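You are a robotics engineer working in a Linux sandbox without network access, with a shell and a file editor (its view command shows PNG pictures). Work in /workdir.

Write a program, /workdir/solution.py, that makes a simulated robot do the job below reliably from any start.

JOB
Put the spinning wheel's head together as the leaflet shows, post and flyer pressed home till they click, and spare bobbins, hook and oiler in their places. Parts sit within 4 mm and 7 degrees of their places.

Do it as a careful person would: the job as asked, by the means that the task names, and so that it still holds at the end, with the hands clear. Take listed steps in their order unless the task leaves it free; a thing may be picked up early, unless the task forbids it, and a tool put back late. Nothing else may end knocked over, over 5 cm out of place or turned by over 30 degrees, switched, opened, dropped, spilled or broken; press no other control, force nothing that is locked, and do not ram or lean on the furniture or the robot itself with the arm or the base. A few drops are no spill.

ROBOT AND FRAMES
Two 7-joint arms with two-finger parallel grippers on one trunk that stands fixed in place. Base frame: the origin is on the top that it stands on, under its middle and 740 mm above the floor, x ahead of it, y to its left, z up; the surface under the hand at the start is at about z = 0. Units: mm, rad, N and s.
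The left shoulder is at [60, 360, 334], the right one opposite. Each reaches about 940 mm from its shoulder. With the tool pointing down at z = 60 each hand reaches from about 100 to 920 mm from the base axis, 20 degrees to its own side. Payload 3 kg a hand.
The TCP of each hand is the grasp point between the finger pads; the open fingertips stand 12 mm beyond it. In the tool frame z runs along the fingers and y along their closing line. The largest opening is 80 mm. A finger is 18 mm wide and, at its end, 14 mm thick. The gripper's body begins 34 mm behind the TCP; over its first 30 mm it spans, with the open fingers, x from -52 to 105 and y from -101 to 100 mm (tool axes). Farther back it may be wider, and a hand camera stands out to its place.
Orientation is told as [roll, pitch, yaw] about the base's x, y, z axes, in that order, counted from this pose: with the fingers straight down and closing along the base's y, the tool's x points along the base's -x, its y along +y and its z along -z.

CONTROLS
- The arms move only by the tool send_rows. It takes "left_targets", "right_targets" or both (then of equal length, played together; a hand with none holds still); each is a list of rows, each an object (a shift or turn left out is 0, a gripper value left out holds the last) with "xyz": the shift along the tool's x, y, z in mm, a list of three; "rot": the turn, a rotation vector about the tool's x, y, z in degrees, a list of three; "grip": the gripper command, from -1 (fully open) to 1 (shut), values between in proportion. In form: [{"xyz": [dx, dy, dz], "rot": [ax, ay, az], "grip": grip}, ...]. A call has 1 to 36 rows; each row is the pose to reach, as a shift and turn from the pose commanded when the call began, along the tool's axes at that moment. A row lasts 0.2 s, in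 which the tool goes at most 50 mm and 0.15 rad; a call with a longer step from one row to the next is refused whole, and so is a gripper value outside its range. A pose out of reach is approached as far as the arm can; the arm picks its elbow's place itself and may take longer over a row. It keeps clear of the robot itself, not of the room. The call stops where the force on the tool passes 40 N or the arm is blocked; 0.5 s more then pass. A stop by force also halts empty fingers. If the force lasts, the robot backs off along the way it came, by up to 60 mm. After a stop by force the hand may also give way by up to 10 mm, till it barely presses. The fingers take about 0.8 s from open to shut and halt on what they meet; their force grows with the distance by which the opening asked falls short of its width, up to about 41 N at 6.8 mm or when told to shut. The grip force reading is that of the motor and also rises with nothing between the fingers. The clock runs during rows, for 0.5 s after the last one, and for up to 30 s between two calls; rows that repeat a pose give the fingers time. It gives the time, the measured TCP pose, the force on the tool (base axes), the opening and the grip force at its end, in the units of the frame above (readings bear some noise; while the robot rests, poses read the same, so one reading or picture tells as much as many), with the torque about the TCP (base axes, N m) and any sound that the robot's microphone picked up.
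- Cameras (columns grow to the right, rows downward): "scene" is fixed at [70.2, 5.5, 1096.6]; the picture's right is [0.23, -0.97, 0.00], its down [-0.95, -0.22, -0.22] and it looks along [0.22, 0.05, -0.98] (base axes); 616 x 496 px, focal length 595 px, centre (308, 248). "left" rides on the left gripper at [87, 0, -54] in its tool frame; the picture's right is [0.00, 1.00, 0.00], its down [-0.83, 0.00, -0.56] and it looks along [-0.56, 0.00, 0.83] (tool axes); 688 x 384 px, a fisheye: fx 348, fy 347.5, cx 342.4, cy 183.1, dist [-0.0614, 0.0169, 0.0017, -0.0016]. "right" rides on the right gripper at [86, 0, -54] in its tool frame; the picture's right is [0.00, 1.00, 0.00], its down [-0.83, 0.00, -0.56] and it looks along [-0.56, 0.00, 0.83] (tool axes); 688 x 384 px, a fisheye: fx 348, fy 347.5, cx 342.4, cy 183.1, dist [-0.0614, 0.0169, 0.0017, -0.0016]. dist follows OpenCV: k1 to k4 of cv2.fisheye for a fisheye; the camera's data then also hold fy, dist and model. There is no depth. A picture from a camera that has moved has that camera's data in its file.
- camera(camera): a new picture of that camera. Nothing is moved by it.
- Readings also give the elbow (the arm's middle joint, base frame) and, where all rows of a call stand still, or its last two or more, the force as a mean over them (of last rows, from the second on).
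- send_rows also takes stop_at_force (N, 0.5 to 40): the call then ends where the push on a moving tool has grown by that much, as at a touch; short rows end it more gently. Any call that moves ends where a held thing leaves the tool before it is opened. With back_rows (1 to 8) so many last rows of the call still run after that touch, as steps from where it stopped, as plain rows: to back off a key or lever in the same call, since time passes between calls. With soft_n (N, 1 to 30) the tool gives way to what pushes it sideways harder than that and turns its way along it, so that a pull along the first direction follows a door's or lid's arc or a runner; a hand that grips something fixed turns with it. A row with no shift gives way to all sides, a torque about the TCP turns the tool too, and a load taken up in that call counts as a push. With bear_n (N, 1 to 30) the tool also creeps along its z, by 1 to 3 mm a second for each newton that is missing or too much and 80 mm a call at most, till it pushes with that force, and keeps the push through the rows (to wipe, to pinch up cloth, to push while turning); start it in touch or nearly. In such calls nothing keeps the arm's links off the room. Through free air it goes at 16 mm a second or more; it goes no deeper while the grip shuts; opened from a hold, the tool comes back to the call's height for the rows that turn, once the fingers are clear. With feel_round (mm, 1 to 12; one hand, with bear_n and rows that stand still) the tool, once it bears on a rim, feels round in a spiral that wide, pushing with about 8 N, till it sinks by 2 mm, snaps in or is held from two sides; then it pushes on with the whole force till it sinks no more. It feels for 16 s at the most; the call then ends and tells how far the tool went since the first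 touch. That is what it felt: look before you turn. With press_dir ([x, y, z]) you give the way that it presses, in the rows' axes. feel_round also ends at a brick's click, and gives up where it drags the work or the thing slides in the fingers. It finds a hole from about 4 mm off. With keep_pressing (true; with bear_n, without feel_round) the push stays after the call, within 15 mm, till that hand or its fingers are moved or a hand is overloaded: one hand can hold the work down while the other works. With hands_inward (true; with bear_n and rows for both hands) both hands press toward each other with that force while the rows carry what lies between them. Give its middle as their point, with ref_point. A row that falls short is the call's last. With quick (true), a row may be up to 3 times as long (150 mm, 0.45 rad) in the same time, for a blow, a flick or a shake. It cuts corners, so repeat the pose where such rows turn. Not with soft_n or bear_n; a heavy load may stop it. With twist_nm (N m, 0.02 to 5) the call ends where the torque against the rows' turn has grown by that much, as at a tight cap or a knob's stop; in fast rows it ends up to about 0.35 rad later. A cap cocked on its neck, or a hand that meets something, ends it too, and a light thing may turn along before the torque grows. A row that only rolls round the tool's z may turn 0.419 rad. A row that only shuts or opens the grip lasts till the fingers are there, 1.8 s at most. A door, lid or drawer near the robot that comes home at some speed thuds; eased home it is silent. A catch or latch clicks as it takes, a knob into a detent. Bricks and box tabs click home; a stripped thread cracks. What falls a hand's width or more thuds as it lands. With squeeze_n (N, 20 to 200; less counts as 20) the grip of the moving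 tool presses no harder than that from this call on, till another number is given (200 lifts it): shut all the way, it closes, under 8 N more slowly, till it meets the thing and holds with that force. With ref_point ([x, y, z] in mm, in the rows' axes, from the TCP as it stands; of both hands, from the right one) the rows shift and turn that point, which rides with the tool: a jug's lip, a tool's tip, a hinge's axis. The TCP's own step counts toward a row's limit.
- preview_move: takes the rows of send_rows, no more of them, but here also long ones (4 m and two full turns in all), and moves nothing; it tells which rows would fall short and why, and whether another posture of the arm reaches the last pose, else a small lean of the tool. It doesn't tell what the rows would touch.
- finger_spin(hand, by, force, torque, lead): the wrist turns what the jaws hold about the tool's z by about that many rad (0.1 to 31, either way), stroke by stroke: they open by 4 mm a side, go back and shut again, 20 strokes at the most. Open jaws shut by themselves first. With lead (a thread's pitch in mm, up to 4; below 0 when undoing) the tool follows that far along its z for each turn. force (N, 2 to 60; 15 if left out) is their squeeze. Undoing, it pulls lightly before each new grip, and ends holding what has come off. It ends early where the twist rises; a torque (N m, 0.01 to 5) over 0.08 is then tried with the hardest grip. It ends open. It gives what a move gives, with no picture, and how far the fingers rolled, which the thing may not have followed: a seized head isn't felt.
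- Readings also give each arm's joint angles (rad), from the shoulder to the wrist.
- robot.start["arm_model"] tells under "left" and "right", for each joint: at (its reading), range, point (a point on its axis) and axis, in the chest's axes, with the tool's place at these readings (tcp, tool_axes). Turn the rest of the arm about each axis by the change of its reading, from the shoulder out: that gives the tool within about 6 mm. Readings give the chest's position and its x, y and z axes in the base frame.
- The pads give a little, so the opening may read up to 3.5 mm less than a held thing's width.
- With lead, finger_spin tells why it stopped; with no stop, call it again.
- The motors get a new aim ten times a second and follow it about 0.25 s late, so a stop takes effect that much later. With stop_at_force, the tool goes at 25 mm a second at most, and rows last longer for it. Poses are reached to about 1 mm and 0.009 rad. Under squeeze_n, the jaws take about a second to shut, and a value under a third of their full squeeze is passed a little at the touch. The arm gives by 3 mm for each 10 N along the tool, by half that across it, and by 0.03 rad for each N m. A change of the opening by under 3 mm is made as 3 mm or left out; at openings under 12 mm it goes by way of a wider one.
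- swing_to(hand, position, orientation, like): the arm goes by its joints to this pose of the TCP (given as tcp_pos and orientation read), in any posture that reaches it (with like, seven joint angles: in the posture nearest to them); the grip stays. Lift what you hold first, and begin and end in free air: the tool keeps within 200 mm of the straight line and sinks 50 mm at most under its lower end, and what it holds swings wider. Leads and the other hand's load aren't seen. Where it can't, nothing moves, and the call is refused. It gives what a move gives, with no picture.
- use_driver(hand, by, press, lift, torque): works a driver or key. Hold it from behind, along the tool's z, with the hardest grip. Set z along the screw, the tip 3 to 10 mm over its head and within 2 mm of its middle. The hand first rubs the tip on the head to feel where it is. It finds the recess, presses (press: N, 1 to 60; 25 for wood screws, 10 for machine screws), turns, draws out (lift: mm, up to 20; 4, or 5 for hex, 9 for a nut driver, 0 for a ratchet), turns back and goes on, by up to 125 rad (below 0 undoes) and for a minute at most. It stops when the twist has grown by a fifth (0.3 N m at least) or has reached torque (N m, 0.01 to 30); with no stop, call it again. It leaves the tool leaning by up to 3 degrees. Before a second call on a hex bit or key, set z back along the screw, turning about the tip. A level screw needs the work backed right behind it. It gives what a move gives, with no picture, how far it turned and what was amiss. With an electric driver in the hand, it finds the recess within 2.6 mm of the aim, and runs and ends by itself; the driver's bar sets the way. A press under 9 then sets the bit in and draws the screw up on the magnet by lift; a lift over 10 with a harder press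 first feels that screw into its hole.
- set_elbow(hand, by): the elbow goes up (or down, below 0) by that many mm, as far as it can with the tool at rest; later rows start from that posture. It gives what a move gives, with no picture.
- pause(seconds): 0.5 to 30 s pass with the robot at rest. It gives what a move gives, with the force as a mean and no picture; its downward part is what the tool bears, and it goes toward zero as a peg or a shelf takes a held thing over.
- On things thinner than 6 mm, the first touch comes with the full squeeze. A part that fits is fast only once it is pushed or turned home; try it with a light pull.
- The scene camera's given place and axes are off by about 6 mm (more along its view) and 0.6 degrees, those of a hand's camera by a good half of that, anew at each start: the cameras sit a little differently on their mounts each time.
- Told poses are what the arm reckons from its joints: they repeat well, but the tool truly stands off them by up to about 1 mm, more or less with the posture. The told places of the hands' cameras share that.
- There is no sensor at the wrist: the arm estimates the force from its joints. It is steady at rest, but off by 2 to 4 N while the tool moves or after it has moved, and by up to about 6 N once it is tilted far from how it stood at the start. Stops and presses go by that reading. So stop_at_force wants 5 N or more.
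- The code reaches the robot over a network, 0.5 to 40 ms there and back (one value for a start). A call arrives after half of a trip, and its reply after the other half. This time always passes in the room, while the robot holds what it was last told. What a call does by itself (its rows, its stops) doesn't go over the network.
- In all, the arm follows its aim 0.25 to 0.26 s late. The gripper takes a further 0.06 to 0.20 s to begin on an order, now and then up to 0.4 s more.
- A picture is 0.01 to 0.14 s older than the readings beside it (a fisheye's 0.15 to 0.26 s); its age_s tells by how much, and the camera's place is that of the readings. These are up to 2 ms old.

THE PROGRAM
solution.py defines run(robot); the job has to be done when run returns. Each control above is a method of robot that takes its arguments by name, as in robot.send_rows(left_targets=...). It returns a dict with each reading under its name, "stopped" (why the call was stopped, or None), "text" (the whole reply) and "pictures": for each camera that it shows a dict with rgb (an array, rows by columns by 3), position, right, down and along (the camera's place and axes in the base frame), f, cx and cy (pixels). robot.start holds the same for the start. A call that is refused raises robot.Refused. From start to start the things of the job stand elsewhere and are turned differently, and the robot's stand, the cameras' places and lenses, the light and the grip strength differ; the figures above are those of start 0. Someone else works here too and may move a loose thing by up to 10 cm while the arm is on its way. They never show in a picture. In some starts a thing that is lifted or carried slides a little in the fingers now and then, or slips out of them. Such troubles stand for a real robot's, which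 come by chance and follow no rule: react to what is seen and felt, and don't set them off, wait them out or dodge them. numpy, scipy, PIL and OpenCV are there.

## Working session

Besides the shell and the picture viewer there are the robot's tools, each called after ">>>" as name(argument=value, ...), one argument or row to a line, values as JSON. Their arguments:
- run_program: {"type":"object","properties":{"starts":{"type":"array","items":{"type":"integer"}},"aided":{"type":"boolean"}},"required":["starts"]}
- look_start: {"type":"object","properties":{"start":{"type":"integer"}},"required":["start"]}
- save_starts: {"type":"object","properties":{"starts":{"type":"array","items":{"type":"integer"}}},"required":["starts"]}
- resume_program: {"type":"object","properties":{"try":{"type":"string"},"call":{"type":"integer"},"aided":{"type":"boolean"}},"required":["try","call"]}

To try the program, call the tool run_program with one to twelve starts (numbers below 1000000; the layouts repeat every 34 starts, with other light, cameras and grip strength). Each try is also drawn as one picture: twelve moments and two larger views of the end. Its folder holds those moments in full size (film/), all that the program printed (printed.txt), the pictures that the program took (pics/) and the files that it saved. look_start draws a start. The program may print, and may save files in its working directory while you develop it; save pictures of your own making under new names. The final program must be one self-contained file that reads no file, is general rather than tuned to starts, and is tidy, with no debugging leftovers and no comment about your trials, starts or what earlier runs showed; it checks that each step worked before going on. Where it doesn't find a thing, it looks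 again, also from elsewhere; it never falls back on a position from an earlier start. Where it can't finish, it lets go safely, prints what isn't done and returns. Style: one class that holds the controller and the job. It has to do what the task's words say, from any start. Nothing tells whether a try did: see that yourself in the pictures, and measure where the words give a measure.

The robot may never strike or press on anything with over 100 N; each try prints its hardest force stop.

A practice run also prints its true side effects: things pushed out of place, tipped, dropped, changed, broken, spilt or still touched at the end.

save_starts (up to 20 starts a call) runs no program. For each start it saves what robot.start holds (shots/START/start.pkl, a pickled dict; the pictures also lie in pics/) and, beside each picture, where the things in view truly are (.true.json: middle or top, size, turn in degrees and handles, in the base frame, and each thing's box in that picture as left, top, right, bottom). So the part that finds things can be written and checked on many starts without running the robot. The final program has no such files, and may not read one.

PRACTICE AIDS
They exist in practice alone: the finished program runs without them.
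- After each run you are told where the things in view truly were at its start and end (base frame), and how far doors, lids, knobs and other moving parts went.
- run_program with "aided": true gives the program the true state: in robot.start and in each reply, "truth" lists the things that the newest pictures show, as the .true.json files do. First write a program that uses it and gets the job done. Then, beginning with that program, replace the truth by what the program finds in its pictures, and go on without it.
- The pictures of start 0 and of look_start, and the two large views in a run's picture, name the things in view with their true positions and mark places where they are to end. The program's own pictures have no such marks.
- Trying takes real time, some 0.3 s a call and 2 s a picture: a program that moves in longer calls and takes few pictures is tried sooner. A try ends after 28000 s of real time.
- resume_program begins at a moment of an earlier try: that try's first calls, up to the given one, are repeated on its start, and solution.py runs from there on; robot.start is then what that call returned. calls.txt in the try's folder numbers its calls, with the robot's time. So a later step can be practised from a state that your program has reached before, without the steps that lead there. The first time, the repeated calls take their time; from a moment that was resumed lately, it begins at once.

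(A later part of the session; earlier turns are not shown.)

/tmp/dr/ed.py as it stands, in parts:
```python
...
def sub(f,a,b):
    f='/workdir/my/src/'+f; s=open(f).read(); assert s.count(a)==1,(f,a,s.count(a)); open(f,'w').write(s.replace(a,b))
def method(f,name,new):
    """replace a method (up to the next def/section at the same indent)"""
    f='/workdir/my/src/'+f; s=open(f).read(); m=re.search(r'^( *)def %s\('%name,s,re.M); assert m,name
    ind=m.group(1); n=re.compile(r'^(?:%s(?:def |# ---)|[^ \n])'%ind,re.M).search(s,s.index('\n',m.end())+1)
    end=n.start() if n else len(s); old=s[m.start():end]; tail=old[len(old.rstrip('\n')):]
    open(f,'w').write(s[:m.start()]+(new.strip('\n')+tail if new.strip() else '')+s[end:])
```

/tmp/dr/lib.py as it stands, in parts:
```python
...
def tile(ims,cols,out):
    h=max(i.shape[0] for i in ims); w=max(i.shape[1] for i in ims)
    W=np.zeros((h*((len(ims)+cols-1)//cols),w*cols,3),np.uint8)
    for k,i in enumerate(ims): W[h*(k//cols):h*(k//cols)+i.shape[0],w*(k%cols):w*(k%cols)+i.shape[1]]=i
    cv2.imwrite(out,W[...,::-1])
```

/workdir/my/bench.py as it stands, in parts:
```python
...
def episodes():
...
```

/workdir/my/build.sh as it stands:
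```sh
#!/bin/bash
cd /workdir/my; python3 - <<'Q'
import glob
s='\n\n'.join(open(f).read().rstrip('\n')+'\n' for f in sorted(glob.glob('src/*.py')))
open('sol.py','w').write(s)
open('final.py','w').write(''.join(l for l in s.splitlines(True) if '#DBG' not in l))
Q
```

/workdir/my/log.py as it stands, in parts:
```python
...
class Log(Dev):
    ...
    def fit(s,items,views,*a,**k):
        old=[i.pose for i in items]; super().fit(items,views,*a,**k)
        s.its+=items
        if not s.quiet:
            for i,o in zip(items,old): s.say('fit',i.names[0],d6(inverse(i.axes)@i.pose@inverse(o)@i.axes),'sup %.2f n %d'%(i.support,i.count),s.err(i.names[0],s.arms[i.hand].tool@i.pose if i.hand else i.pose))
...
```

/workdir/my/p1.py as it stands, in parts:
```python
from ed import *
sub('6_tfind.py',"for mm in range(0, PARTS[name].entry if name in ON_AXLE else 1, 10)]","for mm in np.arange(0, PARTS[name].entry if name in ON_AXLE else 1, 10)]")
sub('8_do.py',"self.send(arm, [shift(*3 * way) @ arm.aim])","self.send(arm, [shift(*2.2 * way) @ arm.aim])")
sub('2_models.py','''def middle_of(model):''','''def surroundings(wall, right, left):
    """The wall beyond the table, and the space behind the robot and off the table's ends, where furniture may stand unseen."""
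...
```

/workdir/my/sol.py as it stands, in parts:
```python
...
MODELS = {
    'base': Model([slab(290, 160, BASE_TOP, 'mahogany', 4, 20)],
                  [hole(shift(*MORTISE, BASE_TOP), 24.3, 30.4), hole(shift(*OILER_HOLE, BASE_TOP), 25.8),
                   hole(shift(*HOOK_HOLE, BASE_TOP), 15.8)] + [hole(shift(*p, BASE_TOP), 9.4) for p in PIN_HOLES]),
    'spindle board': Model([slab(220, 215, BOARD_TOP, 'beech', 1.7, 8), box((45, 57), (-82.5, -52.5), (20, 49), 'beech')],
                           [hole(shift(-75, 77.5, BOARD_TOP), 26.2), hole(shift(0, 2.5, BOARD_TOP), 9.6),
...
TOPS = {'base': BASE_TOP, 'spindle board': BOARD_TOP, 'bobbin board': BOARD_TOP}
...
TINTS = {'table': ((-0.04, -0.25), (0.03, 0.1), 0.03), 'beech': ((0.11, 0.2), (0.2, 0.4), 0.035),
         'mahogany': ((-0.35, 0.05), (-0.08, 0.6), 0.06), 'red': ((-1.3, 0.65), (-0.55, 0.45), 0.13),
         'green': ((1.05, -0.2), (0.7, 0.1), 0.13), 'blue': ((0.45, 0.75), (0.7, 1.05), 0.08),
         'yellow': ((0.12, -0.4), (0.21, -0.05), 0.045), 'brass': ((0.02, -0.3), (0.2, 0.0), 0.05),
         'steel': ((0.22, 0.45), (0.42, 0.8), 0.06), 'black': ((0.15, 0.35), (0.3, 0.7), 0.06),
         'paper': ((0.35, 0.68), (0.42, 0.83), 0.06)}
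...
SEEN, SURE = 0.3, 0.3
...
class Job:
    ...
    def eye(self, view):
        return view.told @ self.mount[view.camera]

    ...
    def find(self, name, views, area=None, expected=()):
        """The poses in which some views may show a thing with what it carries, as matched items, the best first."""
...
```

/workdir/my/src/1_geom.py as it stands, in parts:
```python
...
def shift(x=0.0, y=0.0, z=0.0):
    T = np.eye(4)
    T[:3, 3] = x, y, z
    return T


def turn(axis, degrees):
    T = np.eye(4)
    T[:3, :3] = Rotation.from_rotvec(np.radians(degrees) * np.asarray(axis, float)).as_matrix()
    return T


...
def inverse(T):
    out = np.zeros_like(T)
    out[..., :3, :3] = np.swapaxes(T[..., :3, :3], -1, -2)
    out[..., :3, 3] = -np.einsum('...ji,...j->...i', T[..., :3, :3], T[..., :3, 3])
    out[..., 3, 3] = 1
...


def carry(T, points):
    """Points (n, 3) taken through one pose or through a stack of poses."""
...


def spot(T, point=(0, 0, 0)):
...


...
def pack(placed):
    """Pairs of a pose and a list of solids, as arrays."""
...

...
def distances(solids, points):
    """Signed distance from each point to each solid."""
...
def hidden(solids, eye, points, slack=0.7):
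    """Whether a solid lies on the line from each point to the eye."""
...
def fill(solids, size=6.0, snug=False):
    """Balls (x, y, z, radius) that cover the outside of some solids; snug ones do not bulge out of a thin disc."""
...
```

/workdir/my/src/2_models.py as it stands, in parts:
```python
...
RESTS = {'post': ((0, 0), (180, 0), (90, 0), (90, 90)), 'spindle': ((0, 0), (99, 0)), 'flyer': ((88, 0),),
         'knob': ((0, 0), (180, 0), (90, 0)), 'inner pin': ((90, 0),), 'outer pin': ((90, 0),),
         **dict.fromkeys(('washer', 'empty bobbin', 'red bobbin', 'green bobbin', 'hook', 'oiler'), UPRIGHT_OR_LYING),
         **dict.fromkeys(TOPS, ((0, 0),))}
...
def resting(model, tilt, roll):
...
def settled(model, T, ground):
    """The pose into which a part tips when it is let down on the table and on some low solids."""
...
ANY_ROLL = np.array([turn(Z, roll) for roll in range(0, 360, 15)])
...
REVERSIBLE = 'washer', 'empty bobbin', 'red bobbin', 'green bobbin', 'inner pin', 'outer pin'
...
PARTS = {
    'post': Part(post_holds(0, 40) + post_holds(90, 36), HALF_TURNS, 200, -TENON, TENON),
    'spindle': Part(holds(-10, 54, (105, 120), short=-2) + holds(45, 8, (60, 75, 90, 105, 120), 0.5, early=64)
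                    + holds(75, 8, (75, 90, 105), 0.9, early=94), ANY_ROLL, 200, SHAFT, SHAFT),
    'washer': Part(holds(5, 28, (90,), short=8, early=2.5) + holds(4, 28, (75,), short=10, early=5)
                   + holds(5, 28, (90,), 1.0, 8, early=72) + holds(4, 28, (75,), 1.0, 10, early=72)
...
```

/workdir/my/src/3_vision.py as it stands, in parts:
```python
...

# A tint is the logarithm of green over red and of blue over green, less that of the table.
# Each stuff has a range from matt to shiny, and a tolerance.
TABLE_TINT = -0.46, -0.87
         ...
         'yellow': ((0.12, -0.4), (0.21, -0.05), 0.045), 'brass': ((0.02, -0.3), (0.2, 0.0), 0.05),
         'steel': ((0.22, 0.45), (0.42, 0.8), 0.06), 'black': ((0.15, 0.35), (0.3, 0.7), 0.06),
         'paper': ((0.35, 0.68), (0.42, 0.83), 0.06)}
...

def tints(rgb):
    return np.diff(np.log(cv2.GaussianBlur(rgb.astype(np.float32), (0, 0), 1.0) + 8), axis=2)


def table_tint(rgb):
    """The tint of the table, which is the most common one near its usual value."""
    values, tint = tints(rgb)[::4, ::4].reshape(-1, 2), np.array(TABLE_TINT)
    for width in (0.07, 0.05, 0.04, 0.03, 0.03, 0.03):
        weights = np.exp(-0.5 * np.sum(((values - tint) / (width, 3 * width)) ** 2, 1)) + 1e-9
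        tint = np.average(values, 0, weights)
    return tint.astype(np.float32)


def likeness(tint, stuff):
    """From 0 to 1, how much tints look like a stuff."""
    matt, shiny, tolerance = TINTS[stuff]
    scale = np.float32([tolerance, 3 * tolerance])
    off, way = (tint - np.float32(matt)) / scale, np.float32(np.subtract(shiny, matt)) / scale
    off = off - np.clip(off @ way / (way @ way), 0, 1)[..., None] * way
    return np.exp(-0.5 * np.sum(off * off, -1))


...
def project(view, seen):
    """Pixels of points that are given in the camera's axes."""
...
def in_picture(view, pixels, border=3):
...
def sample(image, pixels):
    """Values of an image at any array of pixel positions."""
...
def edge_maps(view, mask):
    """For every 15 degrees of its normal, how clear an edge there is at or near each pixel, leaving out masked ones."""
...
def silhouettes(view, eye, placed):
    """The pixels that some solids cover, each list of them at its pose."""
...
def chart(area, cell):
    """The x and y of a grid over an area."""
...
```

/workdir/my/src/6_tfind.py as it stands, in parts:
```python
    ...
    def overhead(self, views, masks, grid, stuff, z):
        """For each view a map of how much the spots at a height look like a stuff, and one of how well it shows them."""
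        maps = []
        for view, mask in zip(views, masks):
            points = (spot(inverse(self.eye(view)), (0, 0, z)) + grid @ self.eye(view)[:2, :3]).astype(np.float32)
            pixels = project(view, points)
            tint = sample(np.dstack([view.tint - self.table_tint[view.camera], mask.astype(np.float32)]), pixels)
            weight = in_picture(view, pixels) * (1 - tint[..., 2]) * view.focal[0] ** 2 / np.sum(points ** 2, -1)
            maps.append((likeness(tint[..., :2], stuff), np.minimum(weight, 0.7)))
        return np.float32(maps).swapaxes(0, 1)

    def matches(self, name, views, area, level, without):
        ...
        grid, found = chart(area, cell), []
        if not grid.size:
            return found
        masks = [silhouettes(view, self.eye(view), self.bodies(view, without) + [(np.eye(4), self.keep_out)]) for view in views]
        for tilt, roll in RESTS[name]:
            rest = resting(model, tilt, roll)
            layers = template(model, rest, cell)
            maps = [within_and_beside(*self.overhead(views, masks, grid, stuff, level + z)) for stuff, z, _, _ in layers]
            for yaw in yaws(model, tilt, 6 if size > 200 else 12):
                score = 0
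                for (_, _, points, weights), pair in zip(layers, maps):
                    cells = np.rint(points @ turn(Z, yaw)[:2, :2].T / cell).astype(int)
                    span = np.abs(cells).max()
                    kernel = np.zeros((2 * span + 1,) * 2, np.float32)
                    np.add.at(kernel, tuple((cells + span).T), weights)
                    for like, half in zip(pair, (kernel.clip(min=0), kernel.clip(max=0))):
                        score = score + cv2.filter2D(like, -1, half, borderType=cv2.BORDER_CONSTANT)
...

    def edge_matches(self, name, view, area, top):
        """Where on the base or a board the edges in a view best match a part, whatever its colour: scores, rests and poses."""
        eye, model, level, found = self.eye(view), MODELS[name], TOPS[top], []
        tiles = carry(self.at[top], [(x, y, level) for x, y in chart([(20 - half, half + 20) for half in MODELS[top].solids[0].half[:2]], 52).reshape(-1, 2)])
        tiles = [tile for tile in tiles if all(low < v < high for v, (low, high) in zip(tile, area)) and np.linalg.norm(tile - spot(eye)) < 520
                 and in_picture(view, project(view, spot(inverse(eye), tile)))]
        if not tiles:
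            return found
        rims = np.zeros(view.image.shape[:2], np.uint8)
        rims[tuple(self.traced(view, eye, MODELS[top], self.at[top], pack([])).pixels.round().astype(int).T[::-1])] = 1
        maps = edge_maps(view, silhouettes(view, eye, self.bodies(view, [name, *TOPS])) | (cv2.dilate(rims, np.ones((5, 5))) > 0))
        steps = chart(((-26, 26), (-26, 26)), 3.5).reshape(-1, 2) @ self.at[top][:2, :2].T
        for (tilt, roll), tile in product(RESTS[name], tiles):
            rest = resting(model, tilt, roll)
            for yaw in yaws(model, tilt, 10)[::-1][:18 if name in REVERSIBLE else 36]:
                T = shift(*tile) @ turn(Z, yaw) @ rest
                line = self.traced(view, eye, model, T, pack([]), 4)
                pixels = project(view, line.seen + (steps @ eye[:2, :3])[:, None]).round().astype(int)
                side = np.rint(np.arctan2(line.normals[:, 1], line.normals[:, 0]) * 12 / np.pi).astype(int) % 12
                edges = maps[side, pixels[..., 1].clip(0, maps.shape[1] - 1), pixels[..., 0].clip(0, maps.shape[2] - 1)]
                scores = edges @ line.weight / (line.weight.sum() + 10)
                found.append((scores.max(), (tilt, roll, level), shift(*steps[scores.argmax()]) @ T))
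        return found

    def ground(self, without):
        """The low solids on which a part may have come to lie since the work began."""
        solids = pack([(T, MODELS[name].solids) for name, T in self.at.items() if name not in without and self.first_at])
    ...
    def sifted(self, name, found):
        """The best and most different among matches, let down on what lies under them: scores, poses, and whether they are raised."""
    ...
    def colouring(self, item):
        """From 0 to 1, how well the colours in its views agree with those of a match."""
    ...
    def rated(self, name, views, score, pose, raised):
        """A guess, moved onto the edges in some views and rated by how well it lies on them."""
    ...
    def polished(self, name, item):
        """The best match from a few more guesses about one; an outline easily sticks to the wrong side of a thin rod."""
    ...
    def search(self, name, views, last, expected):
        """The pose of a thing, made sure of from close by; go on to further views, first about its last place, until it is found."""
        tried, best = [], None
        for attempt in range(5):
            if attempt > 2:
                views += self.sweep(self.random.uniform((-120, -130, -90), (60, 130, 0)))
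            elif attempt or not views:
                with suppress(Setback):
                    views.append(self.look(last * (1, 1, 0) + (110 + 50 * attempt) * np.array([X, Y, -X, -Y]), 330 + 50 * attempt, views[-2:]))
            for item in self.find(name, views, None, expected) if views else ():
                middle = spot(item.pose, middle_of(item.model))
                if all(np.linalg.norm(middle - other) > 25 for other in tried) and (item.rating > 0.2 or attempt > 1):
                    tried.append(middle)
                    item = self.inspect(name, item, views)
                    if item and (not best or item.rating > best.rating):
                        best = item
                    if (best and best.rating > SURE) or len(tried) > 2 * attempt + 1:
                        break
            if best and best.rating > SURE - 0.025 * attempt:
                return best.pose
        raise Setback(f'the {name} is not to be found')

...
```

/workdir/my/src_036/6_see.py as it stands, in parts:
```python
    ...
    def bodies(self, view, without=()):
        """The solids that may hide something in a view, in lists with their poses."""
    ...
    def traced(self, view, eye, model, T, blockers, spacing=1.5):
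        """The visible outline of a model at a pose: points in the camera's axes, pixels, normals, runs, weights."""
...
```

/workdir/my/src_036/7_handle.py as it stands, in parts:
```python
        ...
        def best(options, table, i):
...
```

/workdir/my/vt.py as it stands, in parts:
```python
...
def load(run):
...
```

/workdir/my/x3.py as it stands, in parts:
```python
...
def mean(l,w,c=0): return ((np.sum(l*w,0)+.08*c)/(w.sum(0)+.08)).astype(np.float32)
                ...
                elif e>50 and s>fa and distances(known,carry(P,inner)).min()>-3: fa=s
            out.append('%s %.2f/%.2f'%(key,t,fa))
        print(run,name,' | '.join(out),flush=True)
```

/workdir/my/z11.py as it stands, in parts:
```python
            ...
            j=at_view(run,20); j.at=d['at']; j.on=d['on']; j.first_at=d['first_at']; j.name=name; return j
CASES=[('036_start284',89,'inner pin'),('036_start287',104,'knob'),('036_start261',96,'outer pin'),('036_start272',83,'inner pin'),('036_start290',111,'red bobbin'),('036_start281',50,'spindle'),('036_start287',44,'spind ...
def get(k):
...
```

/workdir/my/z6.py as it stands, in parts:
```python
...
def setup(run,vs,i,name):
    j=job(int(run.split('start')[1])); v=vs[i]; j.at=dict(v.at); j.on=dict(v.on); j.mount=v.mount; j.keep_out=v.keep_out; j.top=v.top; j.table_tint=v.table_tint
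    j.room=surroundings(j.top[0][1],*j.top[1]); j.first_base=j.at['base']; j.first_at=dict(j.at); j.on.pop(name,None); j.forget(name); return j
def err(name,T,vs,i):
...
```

```bash
cd /workdir/my; export OMP_NUM_THREADS=1 OPENBLAS_NUM_THREADS=1; ./build.sh
cat > b2.py <<'Q'
from bench import *
a,b=map(int,sys.argv[1].split('/')); last=None
for k,(run,name,i) in enumerate(episodes()):
    if k%b!=a or (len(sys.argv)>2 and not re.search(sys.argv[2],'%s %s'%(run,name))): continue
    if run!=last: vs=load(run); last=run
    tr=[t for v in vs[i:i+3] for t in v.truth if t['name']==TRUE[name]]
    out=[]; t=time.time()
    for n in (i,i+1):
        j=setup(run,vs,n,name); F=[m for top in TOPS for m in j.edge_matches(name,vs[n],j.top,top)]
        R=[j.rated(name,[vs[n]],*g) for g in j.sifted(name,F)]; E=[err(name,x.pose,vs,i+2) for x in R]
        f=lambda x,e:'s%.2f u%.2f c%.2f e%-3.0f'%(x.score,x.support,j.colouring(x),e)
        good=[(x,e) for x,e in zip(R,E) if 0<=e<12]; bad=[(x,e) for x,e in zip(R,E) if not 0<=e<12]
        out.append(' / '.join(f(*max(G,key=lambda g:g[0].rating)) if G else '-'*22 for G in (good,bad)))
    print(run[9:],'%-8s v%-3d'%(name[:8],i),'z%d t%d'%(tr[-1]['centre'][2],tr[-1]['tilt']) if tr else '',' | '.join(out),'%.0fs'%(time.time()-t),flush=True)
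Q
P='bobbin|spindle|pin|washer|hook|267 knob|284 flyer|296 post'
(timeout 500 python3 b2.py 0/2 "$P" > b0.txt 2>&1 & timeout 500 python3 b2.py 1/2 "$P" > b1.txt 2>&1; wait); cat b0.txt b1.txt | sort -k2,2 -k1,1
```

```text
261 empty bo v49  z46 t90 s0.54 u0.68 c0.87 e1   / s0.48 u0.29 c0.42 e171 | s0.43 u0.62 c0.95 e1   / s0.27 u0.28 c0.77 e78  12s
267 empty bo v52  z57 t72 s0.29 u0.27 c0.68 e10  / s0.28 u0.32 c0.56 e49  | s0.38 u0.41 c0.43 e5   / s0.25 u0.29 c0.00 e101 8s
275 empty bo v51  z46 t90 s0.58 u0.70 c0.81 e2   / ---------------------- | s0.50 u0.63 c0.58 e1   / s0.39 u0.28 c0.78 e110 7s
287 empty bo v81  z-714 t90 ---------------------- / s0.20 u0.27 c0.13 e1306 | ---------------------- / s0.24 u0.25 c0.82 e1092 13s
284 flyer    v60  z38 t88 s0.54 u0.65 c0.74 e1   / s0.35 u0.37 c0.74 e22  | s0.52 u0.60 c0.89 e2   / s0.33 u0.36 c0.87 e21  50s
275 green bo v105 z63 t0 s0.63 u0.59 c0.52 e2   / ---------------------- | s0.63 u0.61 c0.55 e2   / ---------------------- 12s
261 hook     v102 z7 t90 ---------------------- / s0.30 u0.59 c0.00 e253 | ---------------------- / s0.20 u0.40 c0.00 e234 10s
275 hook     v117 z61 t0 ---------------------- / s0.67 u0.69 c0.44 e13  | ---------------------- / s0.81 u0.30 c0.54 e12  8s
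272 inner pi v81  z24 t90 s0.59 u0.35 c0.85 e4   / s0.32 u0.44 c0.00 e145 | s0.60 u0.60 c0.94 e2   / s0.37 u0.48 c0.00 e174 5s
284 inner pi v86  z34 t90 s0.81 u0.72 c0.91 e2   / s0.49 u0.58 c0.16 e357 | s0.81 u0.52 c0.93 e1   / s0.43 u0.40 c0.01 e195 5s
290 inner pi v92  z65 t0 ---------------------- / s0.37 u0.43 c0.28 e68  | ---------------------- / s0.37 u0.28 c0.03 e91  5s
296 inner pi v87  z20 t74 ---------------------- / s0.37 u0.36 c0.17 e135 | ---------------------- / s0.39 u0.57 c0.05 e43  5s
267 knob     v71  z11 t90 ---------------------- / s0.30 u0.60 c0.00 e672 | ---------------------- / s0.34 u0.44 c0.01 e663 17s
267 knob     v89  z11 t90 ---------------------- / s0.36 u0.45 c0.70 e326 | ---------------------- / s0.22 u0.41 c0.00 e160 10s
261 outer pi v87  z65 t0 ---------------------- / s0.38 u0.76 c0.05 e242 | ---------------------- / s0.49 u0.44 c0.18 e276 5s
275 outer pi v94  z65 t0 ---------------------- / s0.39 u0.43 c0.16 e43  | ---------------------- / s0.27 u0.25 c0.17 e67  6s
296 post     v20  z48 t90 s0.46 u0.60 c0.88 e2   / s0.40 u0.48 c0.80 e25  | s0.45 u0.70 c0.87 e1   / s0.35 u0.58 c0.00 e267 124s
290 red bobb v103 z26 t90 ---------------------- / s0.26 u0.34 c0.08 e264 | ---------------------- / s0.25 u0.20 c0.15 e138 9s
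296 red bobb v101 z65 t8 s0.55 u0.36 c0.68 e4   / s0.62 u0.79 c0.23 e157 | s0.63 u0.52 c0.81 e5   / s0.38 u0.30 c0.28 e37  10s
261 spindle  v24  z17 t99 ---------------------- / s0.29 u0.33 c0.23 e20  | ---------------------- / s0.30 u0.23 c0.24 e27  26s
267 spindle  v23  z47 t90 s0.55 u0.67 c0.78 e2   / s0.38 u0.32 c0.72 e127 | s0.64 u0.50 c0.93 e5   / s0.56 u0.35 c0.40 e45  24s
275 spindle  v26  z47 t90 s0.53 u0.35 c0.94 e8   / s0.36 u0.25 c0.51 e41  | s0.57 u0.37 c0.88 e8   / s0.33 u0.22 c0.44 e40  22s
287 spindle  v32  z26 t91 ---------------------- / s0.37 u0.36 c0.35 e475 | ---------------------- / s0.41 u0.87 c0.00 e272 28s
267 washer   v41  z14 t90 ---------------------- / s0.35 u0.60 c0.75 e151 | ---------------------- / s0.40 u0.59 c0.71 e85  5s
272 washer   v39  z33 t180 s0.70 u0.85 c0.90 e1   / ---------------------- | s0.72 u0.66 c0.89 e1   / s0.41 u0.34 c0.00 e92  5s
278 washer   v45  z23 t180 s0.68 u0.76 c0.89 e2   / s0.56 u0.79 c0.80 e99  | ---------------------- / s0.29 u0.97 c0.00 e147 5s
284 washer   v42  z44 t90 s0.62 u0.91 c0.59 e1   / s0.36 u0.39 c0.00 e100 | s0.59 u0.90 c0.70 e1   / s0.35 u0.64 c0.00 e98  5s
290 washer   v51  z14 t90 ---------------------- / s0.20 u0.41 c0.00 e315 | ---------------------- / s0.17 u0.38 c0.36 e254 2s
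296 washer   v42  z25 t90 s0.71 u0.76 c0.70 e10  / ---------------------- | s0.69 u0.64 c0.70 e10  / s0.36 u0.61 c0.75 e54  7s
```

```bash
cd /workdir/my; export OMP_NUM_THREADS=1 OPENBLAS_NUM_THREADS=1
cat > b3.py <<'Q'
from bench import *
from vt import tile
ims=[]
for a in sys.argv[1:]:
    run,name,i=a.split(':'); i=int(i); run=glob.glob('../runs/0[34]*start'+run)[-1].split('/')[-1]; vs=load(run); v=vs[i]; j=setup(run,vs,i,name)
    im=np.clip(v.rgb*1.35,0,255).astype(np.uint8).copy()
    for t in {tuple(t['centre']) for w in vs[i:i+9] for t in w.truth if t['name']==TRUE[name]}:
        p=project(v,spot(inverse(j.eye(v)),t)); cv2.circle(im,tuple(int(x) for x in p),40,(0,255,255),1)
    im=np.ascontiguousarray(im[::-1,::-1] if v.lens is not None else im); cv2.putText(im,a,(5,15),0,.5,(255,255,255),1); ims.append(im)
tile(ims,3,'v.png')
Q
python3 b3.py 267:knob:71 267:knob:72 287:spindle:32 "275:outer pin:94" "290:inner pin:92" "296:inner pin:87" "261:outer pin:87" 275:hook:117 296:washer:42
```

```text
(no output)
```

View /workdir/my/v.png

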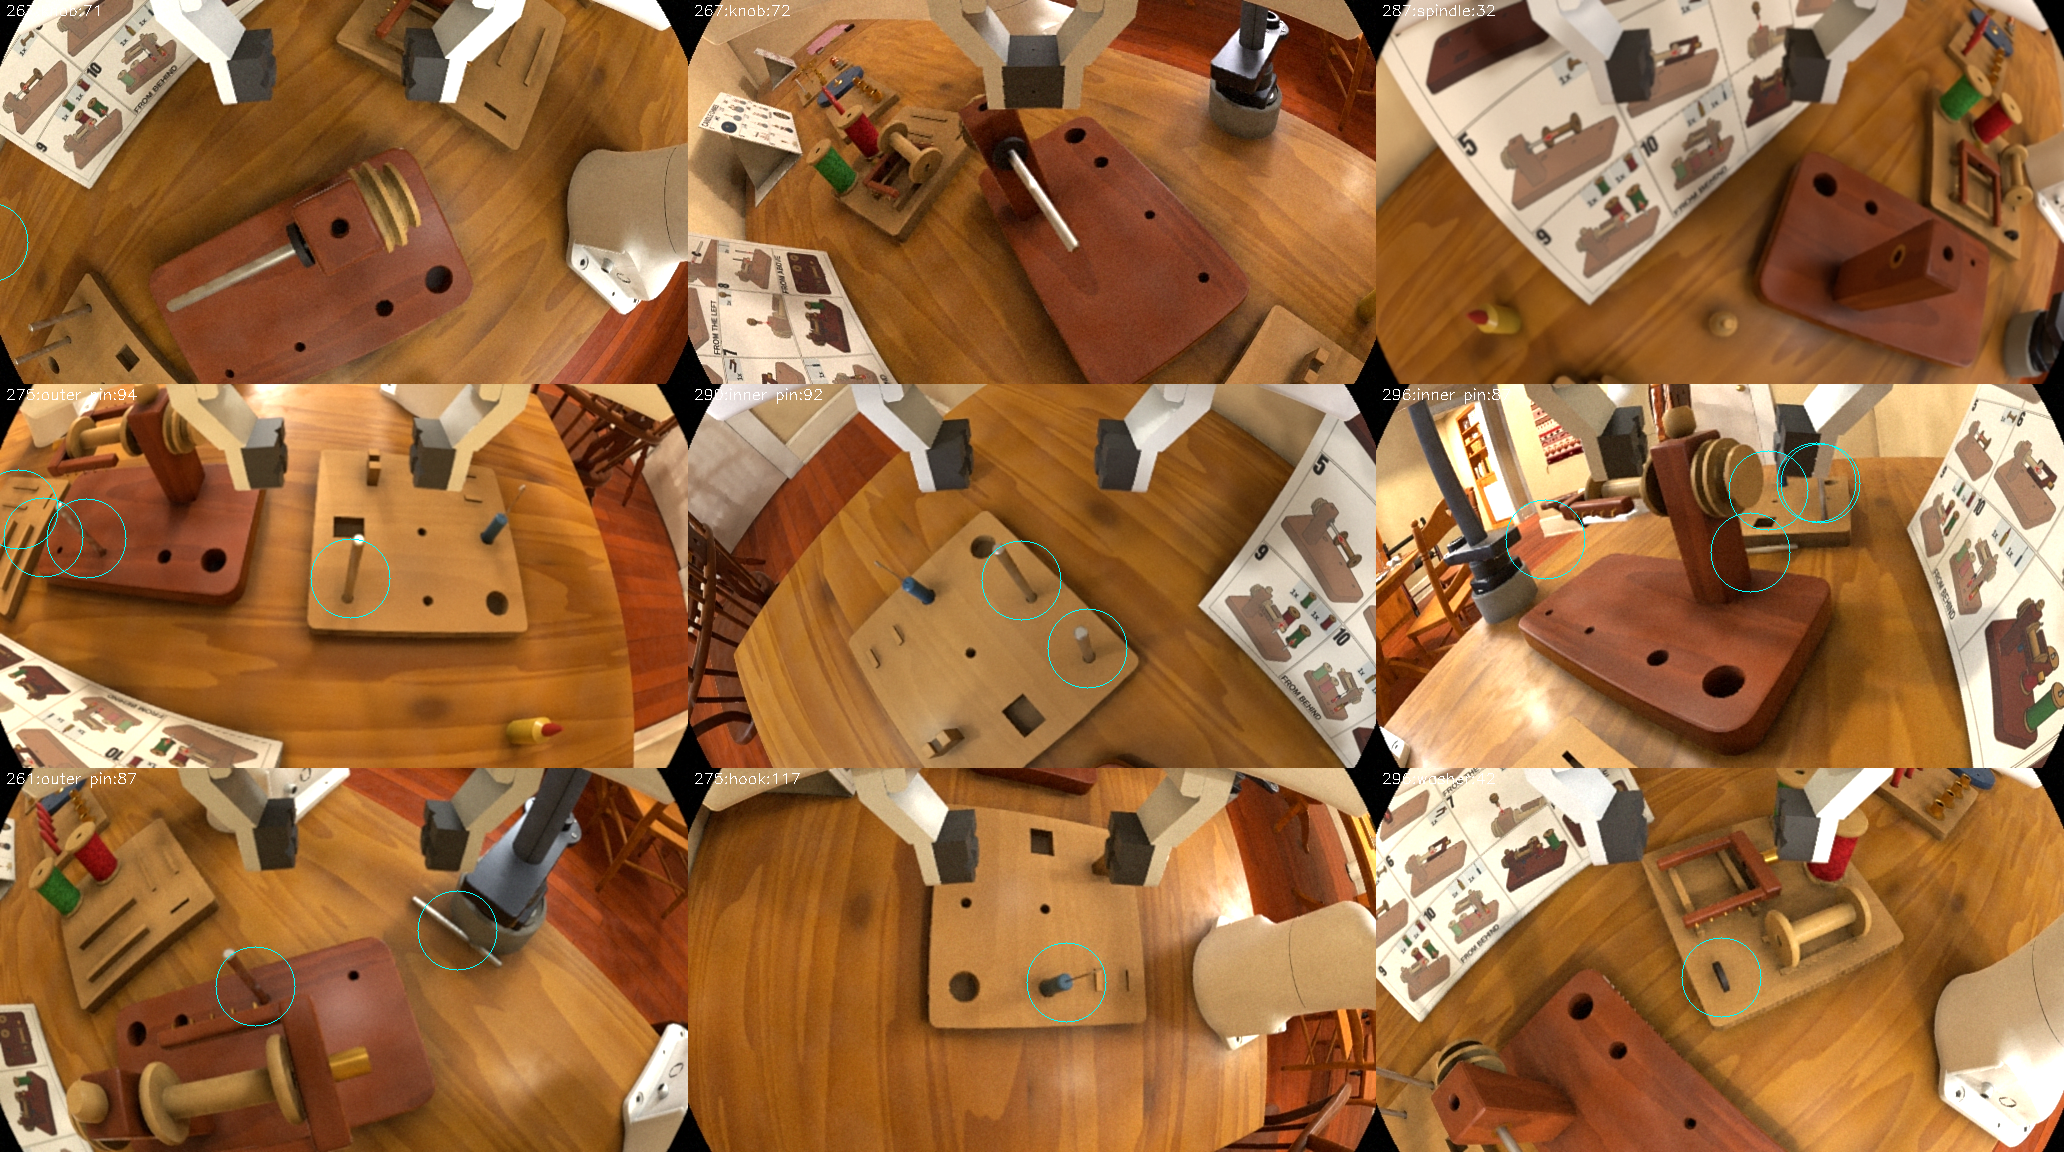

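```bash
cd /workdir/my; export OMP_NUM_THREADS=1 OPENBLAS_NUM_THREADS=1; cat > /tmp/e.py <<'Q'
import sys; sys.path.insert(0,'/workdir/my')
from ed import *
sub('3_vision.py','''# A tint is the logarithm of green over red and of blue over green, less that of the table.
''','''# A tint is the logarithm of green over red, of blue over green and of the brightness, each less that of the table.
''')
method('3_vision.py','tints','''
def tints(rgb):
    logs = np.log(cv2.GaussianBlur(rgb.astype(np.float32), (0, 0), 1.0) + 8)
    return np.dstack([np.diff(logs, axis=2), logs.mean(2)])
''')
sub('3_vision.py','''reshape(-1, 2), np.array(TABLE_TINT)''','''reshape(-1, 3), np.array(TABLE_TINT)''')
sub('3_vision.py','''((values - tint) / (width, 3 * width))''','''((values[:, :2] - tint[:2]) / (width, 3 * width))''')
sub('3_vision.py','''(tint - np.float32(matt)) / scale''','''(tint[..., :2] - np.float32(matt)) / scale''')
sub('6_tfind.py','''(1 - tint[..., 2])''','''(1 - tint[..., 3])''')
sub('6_tfind.py','''likeness(tint[..., :2], stuff)''','''likeness(tint, stuff)''')
sub('../z6.py','''j.table_tint=v.table_tint''','''j.table_tint={c:table_tint(next(w for w in vs if w.camera==c).rgb) for c in v.table_tint}''')
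Q
python3 /tmp/e.py; ./build.sh
cat > b4.py <<'Q'
from bench import *
np.set_printoptions(precision=2)
for run in sorted(glob.glob('../runs/036*')):
    run=run.split('/')[-1]; vs=load(run); R={}
    for i,v in enumerate(vs[10:60],10):
        j=setup(run,vs,i,'hook')
        for n in ('washer','empty bobbin'):
            if n not in j.at or np.linalg.norm(spot(v.told)-spot(j.at[n]))>380 or not 0<=err(n,j.at[n],vs,i)<4: continue
            eye=j.eye(v); b=fill(MODELS[n].solids,4,True); p=carry(j.at[n],b[:,:3]); px=project(v,carry(inverse(eye),p)); ok=in_picture(v,px)&~hidden(pack(j.bodies(v,[n])),spot(eye),p)
            if ok.mean()>.7: R.setdefault(n,[]).append(np.median(sample(v.tint,px[ok])-j.table_tint[v.camera],0))
    print(run[9:],*['%s %d %s %s %s'%(n[:4],len(r),*np.percentile(r,[5,50,95],0).T) for n,r in R.items()])
Q
python3 b4.py
```

```text
261 empt 8 [0.07 0.11 0.16] [0.13 0.23 0.3 ] [-0.24  0.07  0.32] wash 3 [0.16 0.24 0.26] [0.7 0.7 0.7] [-1.35 -0.95 -0.67]
267 empt 4 [0.09 0.12 0.13] [0.15 0.2  0.23] [-0.14  0.02  0.08] wash 7 [0.14 0.18 0.24] [0.59 0.62 0.66] [-1.32 -0.94 -0.8 ]
272 empt 3 [0.09 0.1  0.11] [0.13 0.13 0.18] [-0.09 -0.01  0.11] wash 7 [0.25 0.3  0.36] [0.66 0.72 0.79] [-0.84 -0.23 -0.03]
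275 empt 6 [0.07 0.08 0.16] [0.11 0.14 0.25] [-0.18 -0.04  0.39] wash 2 [0.2  0.29 0.38] [0.59 0.66 0.72] [-0.9  -0.16  0.58]
278 empt 13 [0.05 0.09 0.19] [0.06 0.2  0.33] [-0.28  0.01  0.42] wash 1 [0.25 0.25 0.25] [0.67 0.67 0.67] [-0.72 -0.72 -0.72]Traceback (most recent call last):
  File "/workdir/my/b4.py", line 6, in <module>
    j=setup(run,vs,i,'hook')
  File "/workdir/my/z6.py", line 6, in setup
    j.room=surroundings(j.top[0][1],*j.top[1]); j.first_base=j.at['base']; j.first_at=dict(j.at); j.on.pop(name,None); j.forget(name); return j
                                                             ~~~~^^^^^^^^
KeyError: 'base'
```

```bash
cd /workdir/my; export OMP_NUM_THREADS=1 OPENBLAS_NUM_THREADS=1
cat > b5.py <<'Q'
from bench import *
import sol
L=sol.likeness
def variant(k):
    sol.TINTS['black']=[((0.15,0.35),(0.3,0.7),0.06),((0.17,0.58),(0.36,0.8),0.06),((0.15,0.35),(0.34,0.78),0.06),((0.17,0.5),(0.36,0.8),0.06)][k]
    sol.likeness=L if k<2 else lambda t,s:L(t,s)*(1 if s!='black' else 0.3+0.7/(1+np.exp((t[...,2]+0.35)/0.12)))
C=[('278',[45,50,131,132,59,60]),('267',[41,42]),('272',[39,40]),('284',[42]),('290',[51])]
for run,I in C[int(sys.argv[1])::2] if sys.argv[1]=='0' and 0 else (C[:1] if sys.argv[1]=='0' else C[1:]):
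    run='036_start'+run; vs=load(run)
    for i in I:
        out=[]
        for k in range(4):
            variant(k); j=setup(run,vs,i,'washer'); r=j.find('washer',[vs[i]]); E=[err('washer',x.pose,vs,i) for x in r]
            good=[x.rating for x,e in zip(r,E) if 0<=e<9]; bad=[x.rating for x,e in zip(r,E) if e>25 or e<0]
            out.append('%.2f/%.2f'%(max(good,default=0),max(bad,default=0)))
        print(run[9:],i,vs[i].camera,int(spot(vs[i].told)[2]),any(t['name']==TRUE['washer'] for t in vs[i].truth),*out,flush=True)
Q
(python3 b5.py 0 > b0.txt 2>&1 & python3 b5.py 1 > b1.txt 2>&1; wait); cat b0.txt b1.txt
```

```text
278 45 right 310 True 0.00/0.26 0.40/0.00 0.34/0.27 0.42/0.00
278 50 right 357 True 0.00/0.41 0.35/0.00 0.19/0.17 0.25/0.00
278 131 right 213 True 0.00/0.26 0.41/0.00 0.34/0.00 0.39/0.00
278 132 right 182 True 0.00/0.00 0.49/0.00 0.39/0.00 0.46/0.00
278 59 left 171 True 0.00/0.27 0.00/0.00 0.00/0.00 0.00/0.00
278 60 left 244 True 0.00/0.15 0.42/0.00 0.27/0.00 0.32/0.00
267 41 left 310 True 0.42/0.17 0.44/0.00 0.42/0.19 0.43/0.19
267 42 left 202 True 0.45/0.30 0.49/0.00 0.46/0.00 0.48/0.00
272 39 left 309 True 0.50/0.00 0.53/0.00 0.38/0.00 0.39/0.00
272 40 left 221 True 0.44/0.00 0.45/0.00 0.37/0.00 0.38/0.00
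284 42 right 309 True 0.35/0.18 0.39/0.00 0.30/0.00 0.32/0.00
290 51 right 309 True 0.42/0.00 0.41/0.00 0.41/0.00 0.41/0.00
```

```bash
cd /workdir/my; export OMP_NUM_THREADS=1 OPENBLAS_NUM_THREADS=1; cat > /tmp/e.py <<'Q'
import sys; sys.path.insert(0,'/workdir/my')
from ed import *
sub('3_vision.py','''# A tint is the logarithm of green over red, of blue over green and of the brightness, each less that of the table.
''','''# A tint is the logarithm of green over red and of blue over green, less that of the table.
''')
method('3_vision.py','tints','''
def tints(rgb):
    return np.diff(np.log(cv2.GaussianBlur(rgb.astype(np.float32), (0, 0), 1.0) + 8), axis=2)
''')
sub('3_vision.py','''reshape(-1, 3), np.array(TABLE_TINT)''','''reshape(-1, 2), np.array(TABLE_TINT)''')
sub('3_vision.py','''((values[:, :2] - tint[:2]) / (width, 3 * width))''','''((values - tint) / (width, 3 * width))''')
sub('3_vision.py','''(tint[..., :2] - np.float32(matt)) / scale''','''(tint - np.float32(matt)) / scale''')
sub('6_tfind.py','''(1 - tint[..., 3])''','''(1 - tint[..., 2])''')
sub('6_tfind.py','''likeness(tint, stuff)''','''likeness(tint[..., :2], stuff)''')
sub('3_vision.py',"""'black': ((0.15, 0.35), (0.3, 0.7), 0.06)""","""'black': ((0.17, 0.58), (0.36, 0.8), 0.06)""")
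sub('../z6.py','''j.table_tint={c:table_tint(next(w for w in vs if w.camera==c).rgb) for c in v.table_tint}''','''j.table_tint=v.table_tint''')
method('6_tfind.py','edge_matches','''
    def edge_matches(self, name, view, area, top):
        """Where on the base or a board the edges in a view best match a part, whatever its colour: scores, rests and poses."""
        eye, model, level, found = self.eye(view), MODELS[name], TOPS[top], []
        tiles = chart([(30 - half, half + 20) for half in MODELS[top].solids[0].half[:2]], 76).reshape(-1, 2)
        tiles = [tile for tile in carry(self.at[top], np.c_[tiles, np.full(len(tiles), level)])
                 if all(low - 20 < v < high + 20 for v, (low, high) in zip(tile, area))
                 and np.linalg.norm(tile - spot(eye)) < 520 and in_picture(view, project(view, spot(inverse(eye), tile)))]
        if not tiles:
            return found
        rims = np.zeros(view.image.shape[:2], np.uint8)
        rims[tuple(self.traced(view, eye, MODELS[top], self.at[top], pack([])).pixels.round().astype(int).T[::-1])] = 1
        maps = edge_maps(view, silhouettes(view, eye, self.bodies(view, [name, *TOPS])) | (cv2.dilate(rims, np.ones((5, 5))) > 0))
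        steps = chart(((-38, 38), (-38, 38)), 3.5).reshape(-1, 2) @ self.at[top][:2, :2].T
        for tilt, roll in RESTS[name]:
            rest = resting(model, tilt, roll)
            for tile, yaw in product(tiles, yaws(name, tilt, 10)):
                T = shift(*tile) @ turn(Z, yaw) @ rest
                line = self.traced(view, eye, model, T, pack([]), 5)
                columns, rows = project(view, line.seen + (steps @ eye[:2, :3])[:, None]).round().astype(int).transpose(2, 0, 1)
                sides = np.rint(np.arctan2(line.normals[:, 1], line.normals[:, 0]) * 12 / np.pi).astype(int) % 12
                edges = maps[sides, rows.clip(0, maps.shape[1] - 1), columns.clip(0, maps.shape[2] - 1)]
                scores = edges @ line.weight / (line.weight.sum() + 8)
                found.append((scores.max(), (tilt, roll, level), shift(*steps[scores.argmax()]) @ T))
        return found
''')
method('2_models.py','yaws','''
def yaws(name, tilt, step):
    """The turns on the table, in steps, in which a thing with a tilt looks different."""
    on_end = name in PARTS and tilt % 180 == 0
    return range(0, 360 // len(PARTS[name].turns) if on_end else 180 if name in REVERSIBLE else 360, 15 if on_end else step)
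''')
sub('6_tfind.py','yaws(model, tilt, 6 if size > 200 else 12)','yaws(name, tilt, 6 if size > 200 else 12)')
method('6_tfind.py','find','''
    def by_edges(self, name, views, area):
        """Matches for a part on the base or a board of its own colour, each looked for in the newest view that shows it."""
        found = [match for top in TOPS for match in next(filter(None, (self.edge_matches(name, view, area, top) for view in views[::-1])), [])]
        for guess in self.sifted(name, found):
            item = self.rated(name, views, *guess)
            colouring = self.colouring(item)
            item.score, item.rating = item.score * colouring, item.rating * np.sqrt(colouring)
            yield item

    def find(self, name, views, area=None, expected=()):
        """The poses in which some views may show a thing with what it carries, as matched items, the best first."""
        guesses = self.guesses(name, views, area or self.top)
        guesses += [(score, T @ roll, raised) for score, T, raised in guesses[:3] for roll in ANY_ROLL[2:12:2] if name == 'post' and abs(T[2, 2]) > 0.9]
        guesses += [(max(guesses[0][0] if guesses else 0, 0.35), pose, raised) for pose, raised in expected]
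        items = [self.rated(name, views, *guess) for guess in guesses]
        if self.first_at and name in PARTS and all(item.rating < 1.3 * SURE for item in items):
            items += self.by_edges(name, views, area or self.top)
        items.sort(key=lambda item: -item.rating)
        if name in PARTS and items and items[0].support < 0.7:
            items[:3] = [self.polished(name, item) for item in items[:3]]
        fair = sorted((item for item in items if item.rating > 0.12), key=lambda item: -item.rating)
        ties = sum(item.rating > 0.82 * fair[0].rating for item in fair)
        return sorted(fair[:ties], key=lambda item: -item.rating * (self.colouring(item) + 0.1)) + fair[ties:]

    def grounded(self, name, item):
        """The pose of a match, let down on what lies under it if it matches nearly as well so; a part that sits in a hole stays."""
        balls, ground = fill(item.model.solids, 4, True), self.ground([name])
        if not item.raised or (distances(ground, carry(item.guess, balls[:, :3])).min(1) - balls[:, 3]).min() < -3.5:
            return item.pose
        free, resting_on = copy(item), copy(item)
        resting_on.pose, resting_on.sigma = settled(item.model, item.pose, ground), item.sigma * (0.5, 0.5, 0, 0, 0, 0.5)
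        self.fit([resting_on], item.views, (5, 3, 2, 1.8))
        return resting_on.pose if resting_on.support > 0.75 * item.support else item.pose
''')
sub('6_tfind.py','''        free, resting_on = copy(item), copy(item)
''','''        resting_on = copy(item)
''')
sub('6_tfind.py','return best.pose','return self.grounded(name, best)')
Q
python3 /tmp/e.py; ./build.sh; grep -n -B12 -A8 'passed 40\|force on the tool' ../runs/036_start275/log.txt | grep -v -E 'refit|in_place' | cut -c1-230 | head -50; grep -n '  ! ' ../runs/036_start275/log.txt | cut -c1-260
```

```text
28-  167 #44 v17   find oiler 1 0.42  (538.5 391.9 0.0) err(-0.5 -0.1 0.0) tilt 0 0.36 0s
29-  172 #46 v18   find oiler 2 0.44  (538.6 391.4 -0.0) err(-0.4 -0.6 -0.0) tilt 0 0.41 1s
30-  172 #46 v18  SEE_TO post
31-  172 #46 v18   MAKE_WAY post
32-  172 #46 v18    DETOUR post
33-  172 #46 v18    TAKE post left hold 67 True (-8.2 0.0 103.8) (0.9 0.0 -0.4) 40 None
34-  200 #51 v19    fit post (0.0 0.2 -0.1 0.0 -0.1 -0.1) sup 0.68 n 608 err(-0.1 0.1 -0.1) tilt 90
35-  207 #55 v19    took w 40.0 (-0.3 0.0 2.9 0.0 0.0 0.0)
36-  207 #55 v19    SET_DOWN left (333.5 1.7 53.0)
37-  210 #57 v19     swing refused left 1 [0.24, -0.18, 1.0, 2.46, -1.05, 0.56, -1.61] [-0.05, -0.5, 1.24, 2.55, -1.55, 0.36, -2.37]
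38-  210 #57 v19     REFUSED left [0.239, -0.178, 0.998, 2.461, -1.047, 0.564, -1.614] [-0.348, -0.831, 1.484, 2.639, -2.057, 0.158, -3.134] [0.354, -0.51, -1.201, 2.051, -0.508, 1.403, -0.796] [100. 108. 136. 128. 168. 200. 240.]
39-  213 #58 v19     swing refused left 1 [-0.03, -0.48, 1.23, 2.55, -1.56, 0.39, -2.38] [-0.35, -0.83, 1.48, 2.64, -2.06, 0.16, -3.13]
40:  220 #61 v19        ! stopped in row 9 (left hand): the force on the tool changed by as much as w []  F (-0.3 1.4 -0.3) (-0.7 1.6 3.2)
41-  220 #61 v19     let go post F (-0.3 1.4 -0.3) w 40.0 rel (45.3 43.0 23.5)
42-  222 #64 v20     fit post (4.0 -1.1 0.1 0.1 0.1 -0.3) sup 0.85 n 482 err(1.6 -1.4 -0.4) tilt 0
43-  222 #64 v20   TAKE post right hold 90 False (0.0 0.0 110.0) (-0.0 -0.3 -1.0) 36 0.0
44-  249 #72 v21   fit post (-1.6 4.7 -0.4 0.3 0.1 -0.1) sup 0.57 n 441 err(0.0 3.0 -0.8) tilt 0
45-  256 #76 v21   took w 36.0 (0.3 0.0 -0.1 0.0 0.0 0.0)
46-  256 #76 v21   PUT right
47-  258 #77 v21    OBSERVE
48-  264 #81 v23    aim post True W grip (2.4 0.5 0.1 0.5 0.6 0.2) sup 0.72 n 943 base 0 (0.1 0.5 -0.2) sup 0.85 n 369 err(-0.1 1.0 0.4) tilt 1 err(-0.5 1.3 -0.2) tilt 0 dyaw 0.1
49-  270 #83 v23    enter 1 True F (-0.4 1.3 1.2)
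50:  271 #84 v23       ! stopped in row 6 (right hand): the force on the tool changed by as much as  []  F (-0.3 0.1 -0.9) (0.8 1.1 3.2)
51-  271 #84 v23    PRESS_HOME right (0.0 0.0 -1.0)
52:  277 #90 v23        ! stopped in row 2 (right hand): the force on the tool passed its limit at 40 [[0.035, -0.068, 0.185, 2.59, 0.876, 1.105, -3.098], [0.576, 0.187, 0.41, 2.396, 0.216, 0.707, 0.878]] snap F (-0.3 0.1 -0.9) (-
53-  277 #90 v23    let go post F (-3.0 -1.0 2.6) w 35.9 rel (1.1 1.1 -0.6)
55-  279 #93 v24    fit post (0.0 0.1 1.0 0.1 -0.1 0.0) sup 0.61 n 461 err(0.6 1.2 1.6) tilt 0
57-  279 #93 v24  SEE_TO spindle
58-  279 #93 v24   TAKE spindle right hold 8 False (0.0 0.0 45.0) (-1.0 0.0 -0.0) 8 64
60-  293 #99 v25   fit spindle (-0.1 0.1 -0.1 0.1 -0.0 0.1) sup 0.63 n 602 err(-0.9 2.0 0.0) tilt 90
--
105-  461 #182 v43     spindle out 0.0 err(-1.0 0.1 -0.1) tilt 89
106-  461 #184 v45    aim washer True  grip (1.5 0.4 -0.6 -0.1 1.1 -0.0) sup 0.72 n 295 base 0 (-0.1 0.7 0.2) sup 0.66 n 222 err(-1.2 1.7 -0.1) tilt 90 err(-1.2 1.6 0.1) tilt 0 dyaw -0.3
108-  468 #188 v47    enter 1 True F (-0.6 1.3 0.9)
109-  472 #190 v47    let go washer F (-1.2 -0.8 2.2) w 27.0 rel (0.1 0.2 72.9)
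111-  474 #193 v48    fit washer (0.3 0.4 1.4 0.0 -0.1 0.0) sup 0.77 n 196 err(-0.7 0.6 1.8) tilt 90
113-  474 #193 v48  SEE_TO empty bobbin
114-  474 #193 v48   TAKE empty bobbin right hold 14 False (0.0 0.0 39.0) (-1.0 0.0 -0.0) 52 0.0
116-  498 #201 v49   fit empty bobbin (0.1 -0.5 0.3 -0.2 0.0 -0.3) sup 0.58 n 706 err(0.0 1.3 -0.5) tilt 90
117:  502 #203 v49      ! stopped in row 2 (right hand): the force on the tool changed by as much as  []  F (0.0 1.4 -0.2) (-0.9 1.8 2.2)
118-  504 #204 v49   >>> Setback with the empty bobbin: the fingers met something beside the empty bobbin.
119-  504 #204 v49   TAKE empty bobbin right hold 2 False (0.0 0.0 -8.0) (-1.0 0.0 -0.3) 20.6 0.0
121-  521 #208 v50   fit empty bobbin (0.1 -0.3 0.5 -0.3 0.0 -0.0) sup 0.60 n 867 err(0.1 1.0 -0.1) tilt 90
122-  528 #212 v50   took w 19.0 (0.6 0.0 -0.0 0.0 0.0 0.0)
123-  528 #212 v50   PUT right
124-  528 #212 v50    DROP empty bobbin (268.6 -319.6 91.0)
125-  531 #214 v50   >>> Setback with the empty bobbin: the empty bobbin slipped out of the fingers.
--
194-  848 #352 v78   LOCATE knob
195-  851 #354 v79    find knob 1 0.40 raised (349.4 110.7 48.3) err(-1.7 0.6 0.3) tilt 0 0.25 0.24 0.19 7s
40:  220 #61 v19        ! stopped in row 9 (left hand): the force on the tool changed by as much as w []  F (-0.3 1.4 -0.3) (-0.7 1.6 3.2)
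50:  271 #84 v23       ! stopped in row 6 (right hand): the force on the tool changed by as much as  []  F (-0.3 0.1 -0.9) (0.8 1.1 3.2)
52:  277 #90 v23        ! stopped in row 2 (right hand): the force on the tool passed its limit at 40 [[0.035, -0.068, 0.185, 2.59, 0.876, 1.105, -3.098], [0.576, 0.187, 0.41, 2.396, 0.216, 0.707, 0.878]] snap F (-0.3 0.1 -0.9) (-3.0 -1.0 2.6)
117:  502 #203 v49      ! stopped in row 2 (right hand): the force on the tool changed by as much as  []  F (0.0 1.4 -0.2) (-0.9 1.8 2.2)
178:  809 #326 v75        ! None [] snap F (2.6 18.9 0.1) (-1.5 -15.0 2.4)
206:  908 #372 v84       ! stopped in row 5 (right hand): the force on the tool changed by as much as  []  F (-0.7 1.0 -1.1) (0.1 0.0 2.8)
209:  918 #377 v86       ! stopped in row 5 (right hand): the force on the tool changed by as much as  []  F (-0.7 0.9 -1.1) (-0.3 0.6 3.2)
213:  928 #383 v88       ! stopped in row 4 (right hand): the force on the tool changed by as much as  []  F (-0.7 0.9 -1.1) (0.2 1.6 5.4)
239:  992 #416 v93       ! stopped in row 2 (right hand): the force on the tool changed by as much as  []  F (1.2 0.1 -0.2) (-1.3 2.4 3.7)
276: 1136 #483 v104       ! stopped in row 2 (left hand): the force on the tool changed by as much as w []  F (-0.4 1.1 -0.1) (0.3 1.7 2.9)
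289: 1240 #512 v111       ! stopped in row 24 (right hand): the force on the tool changed by as much as []  F (-0.7 -0.3 -0.7) (-0.5 0.3 2.3)
```

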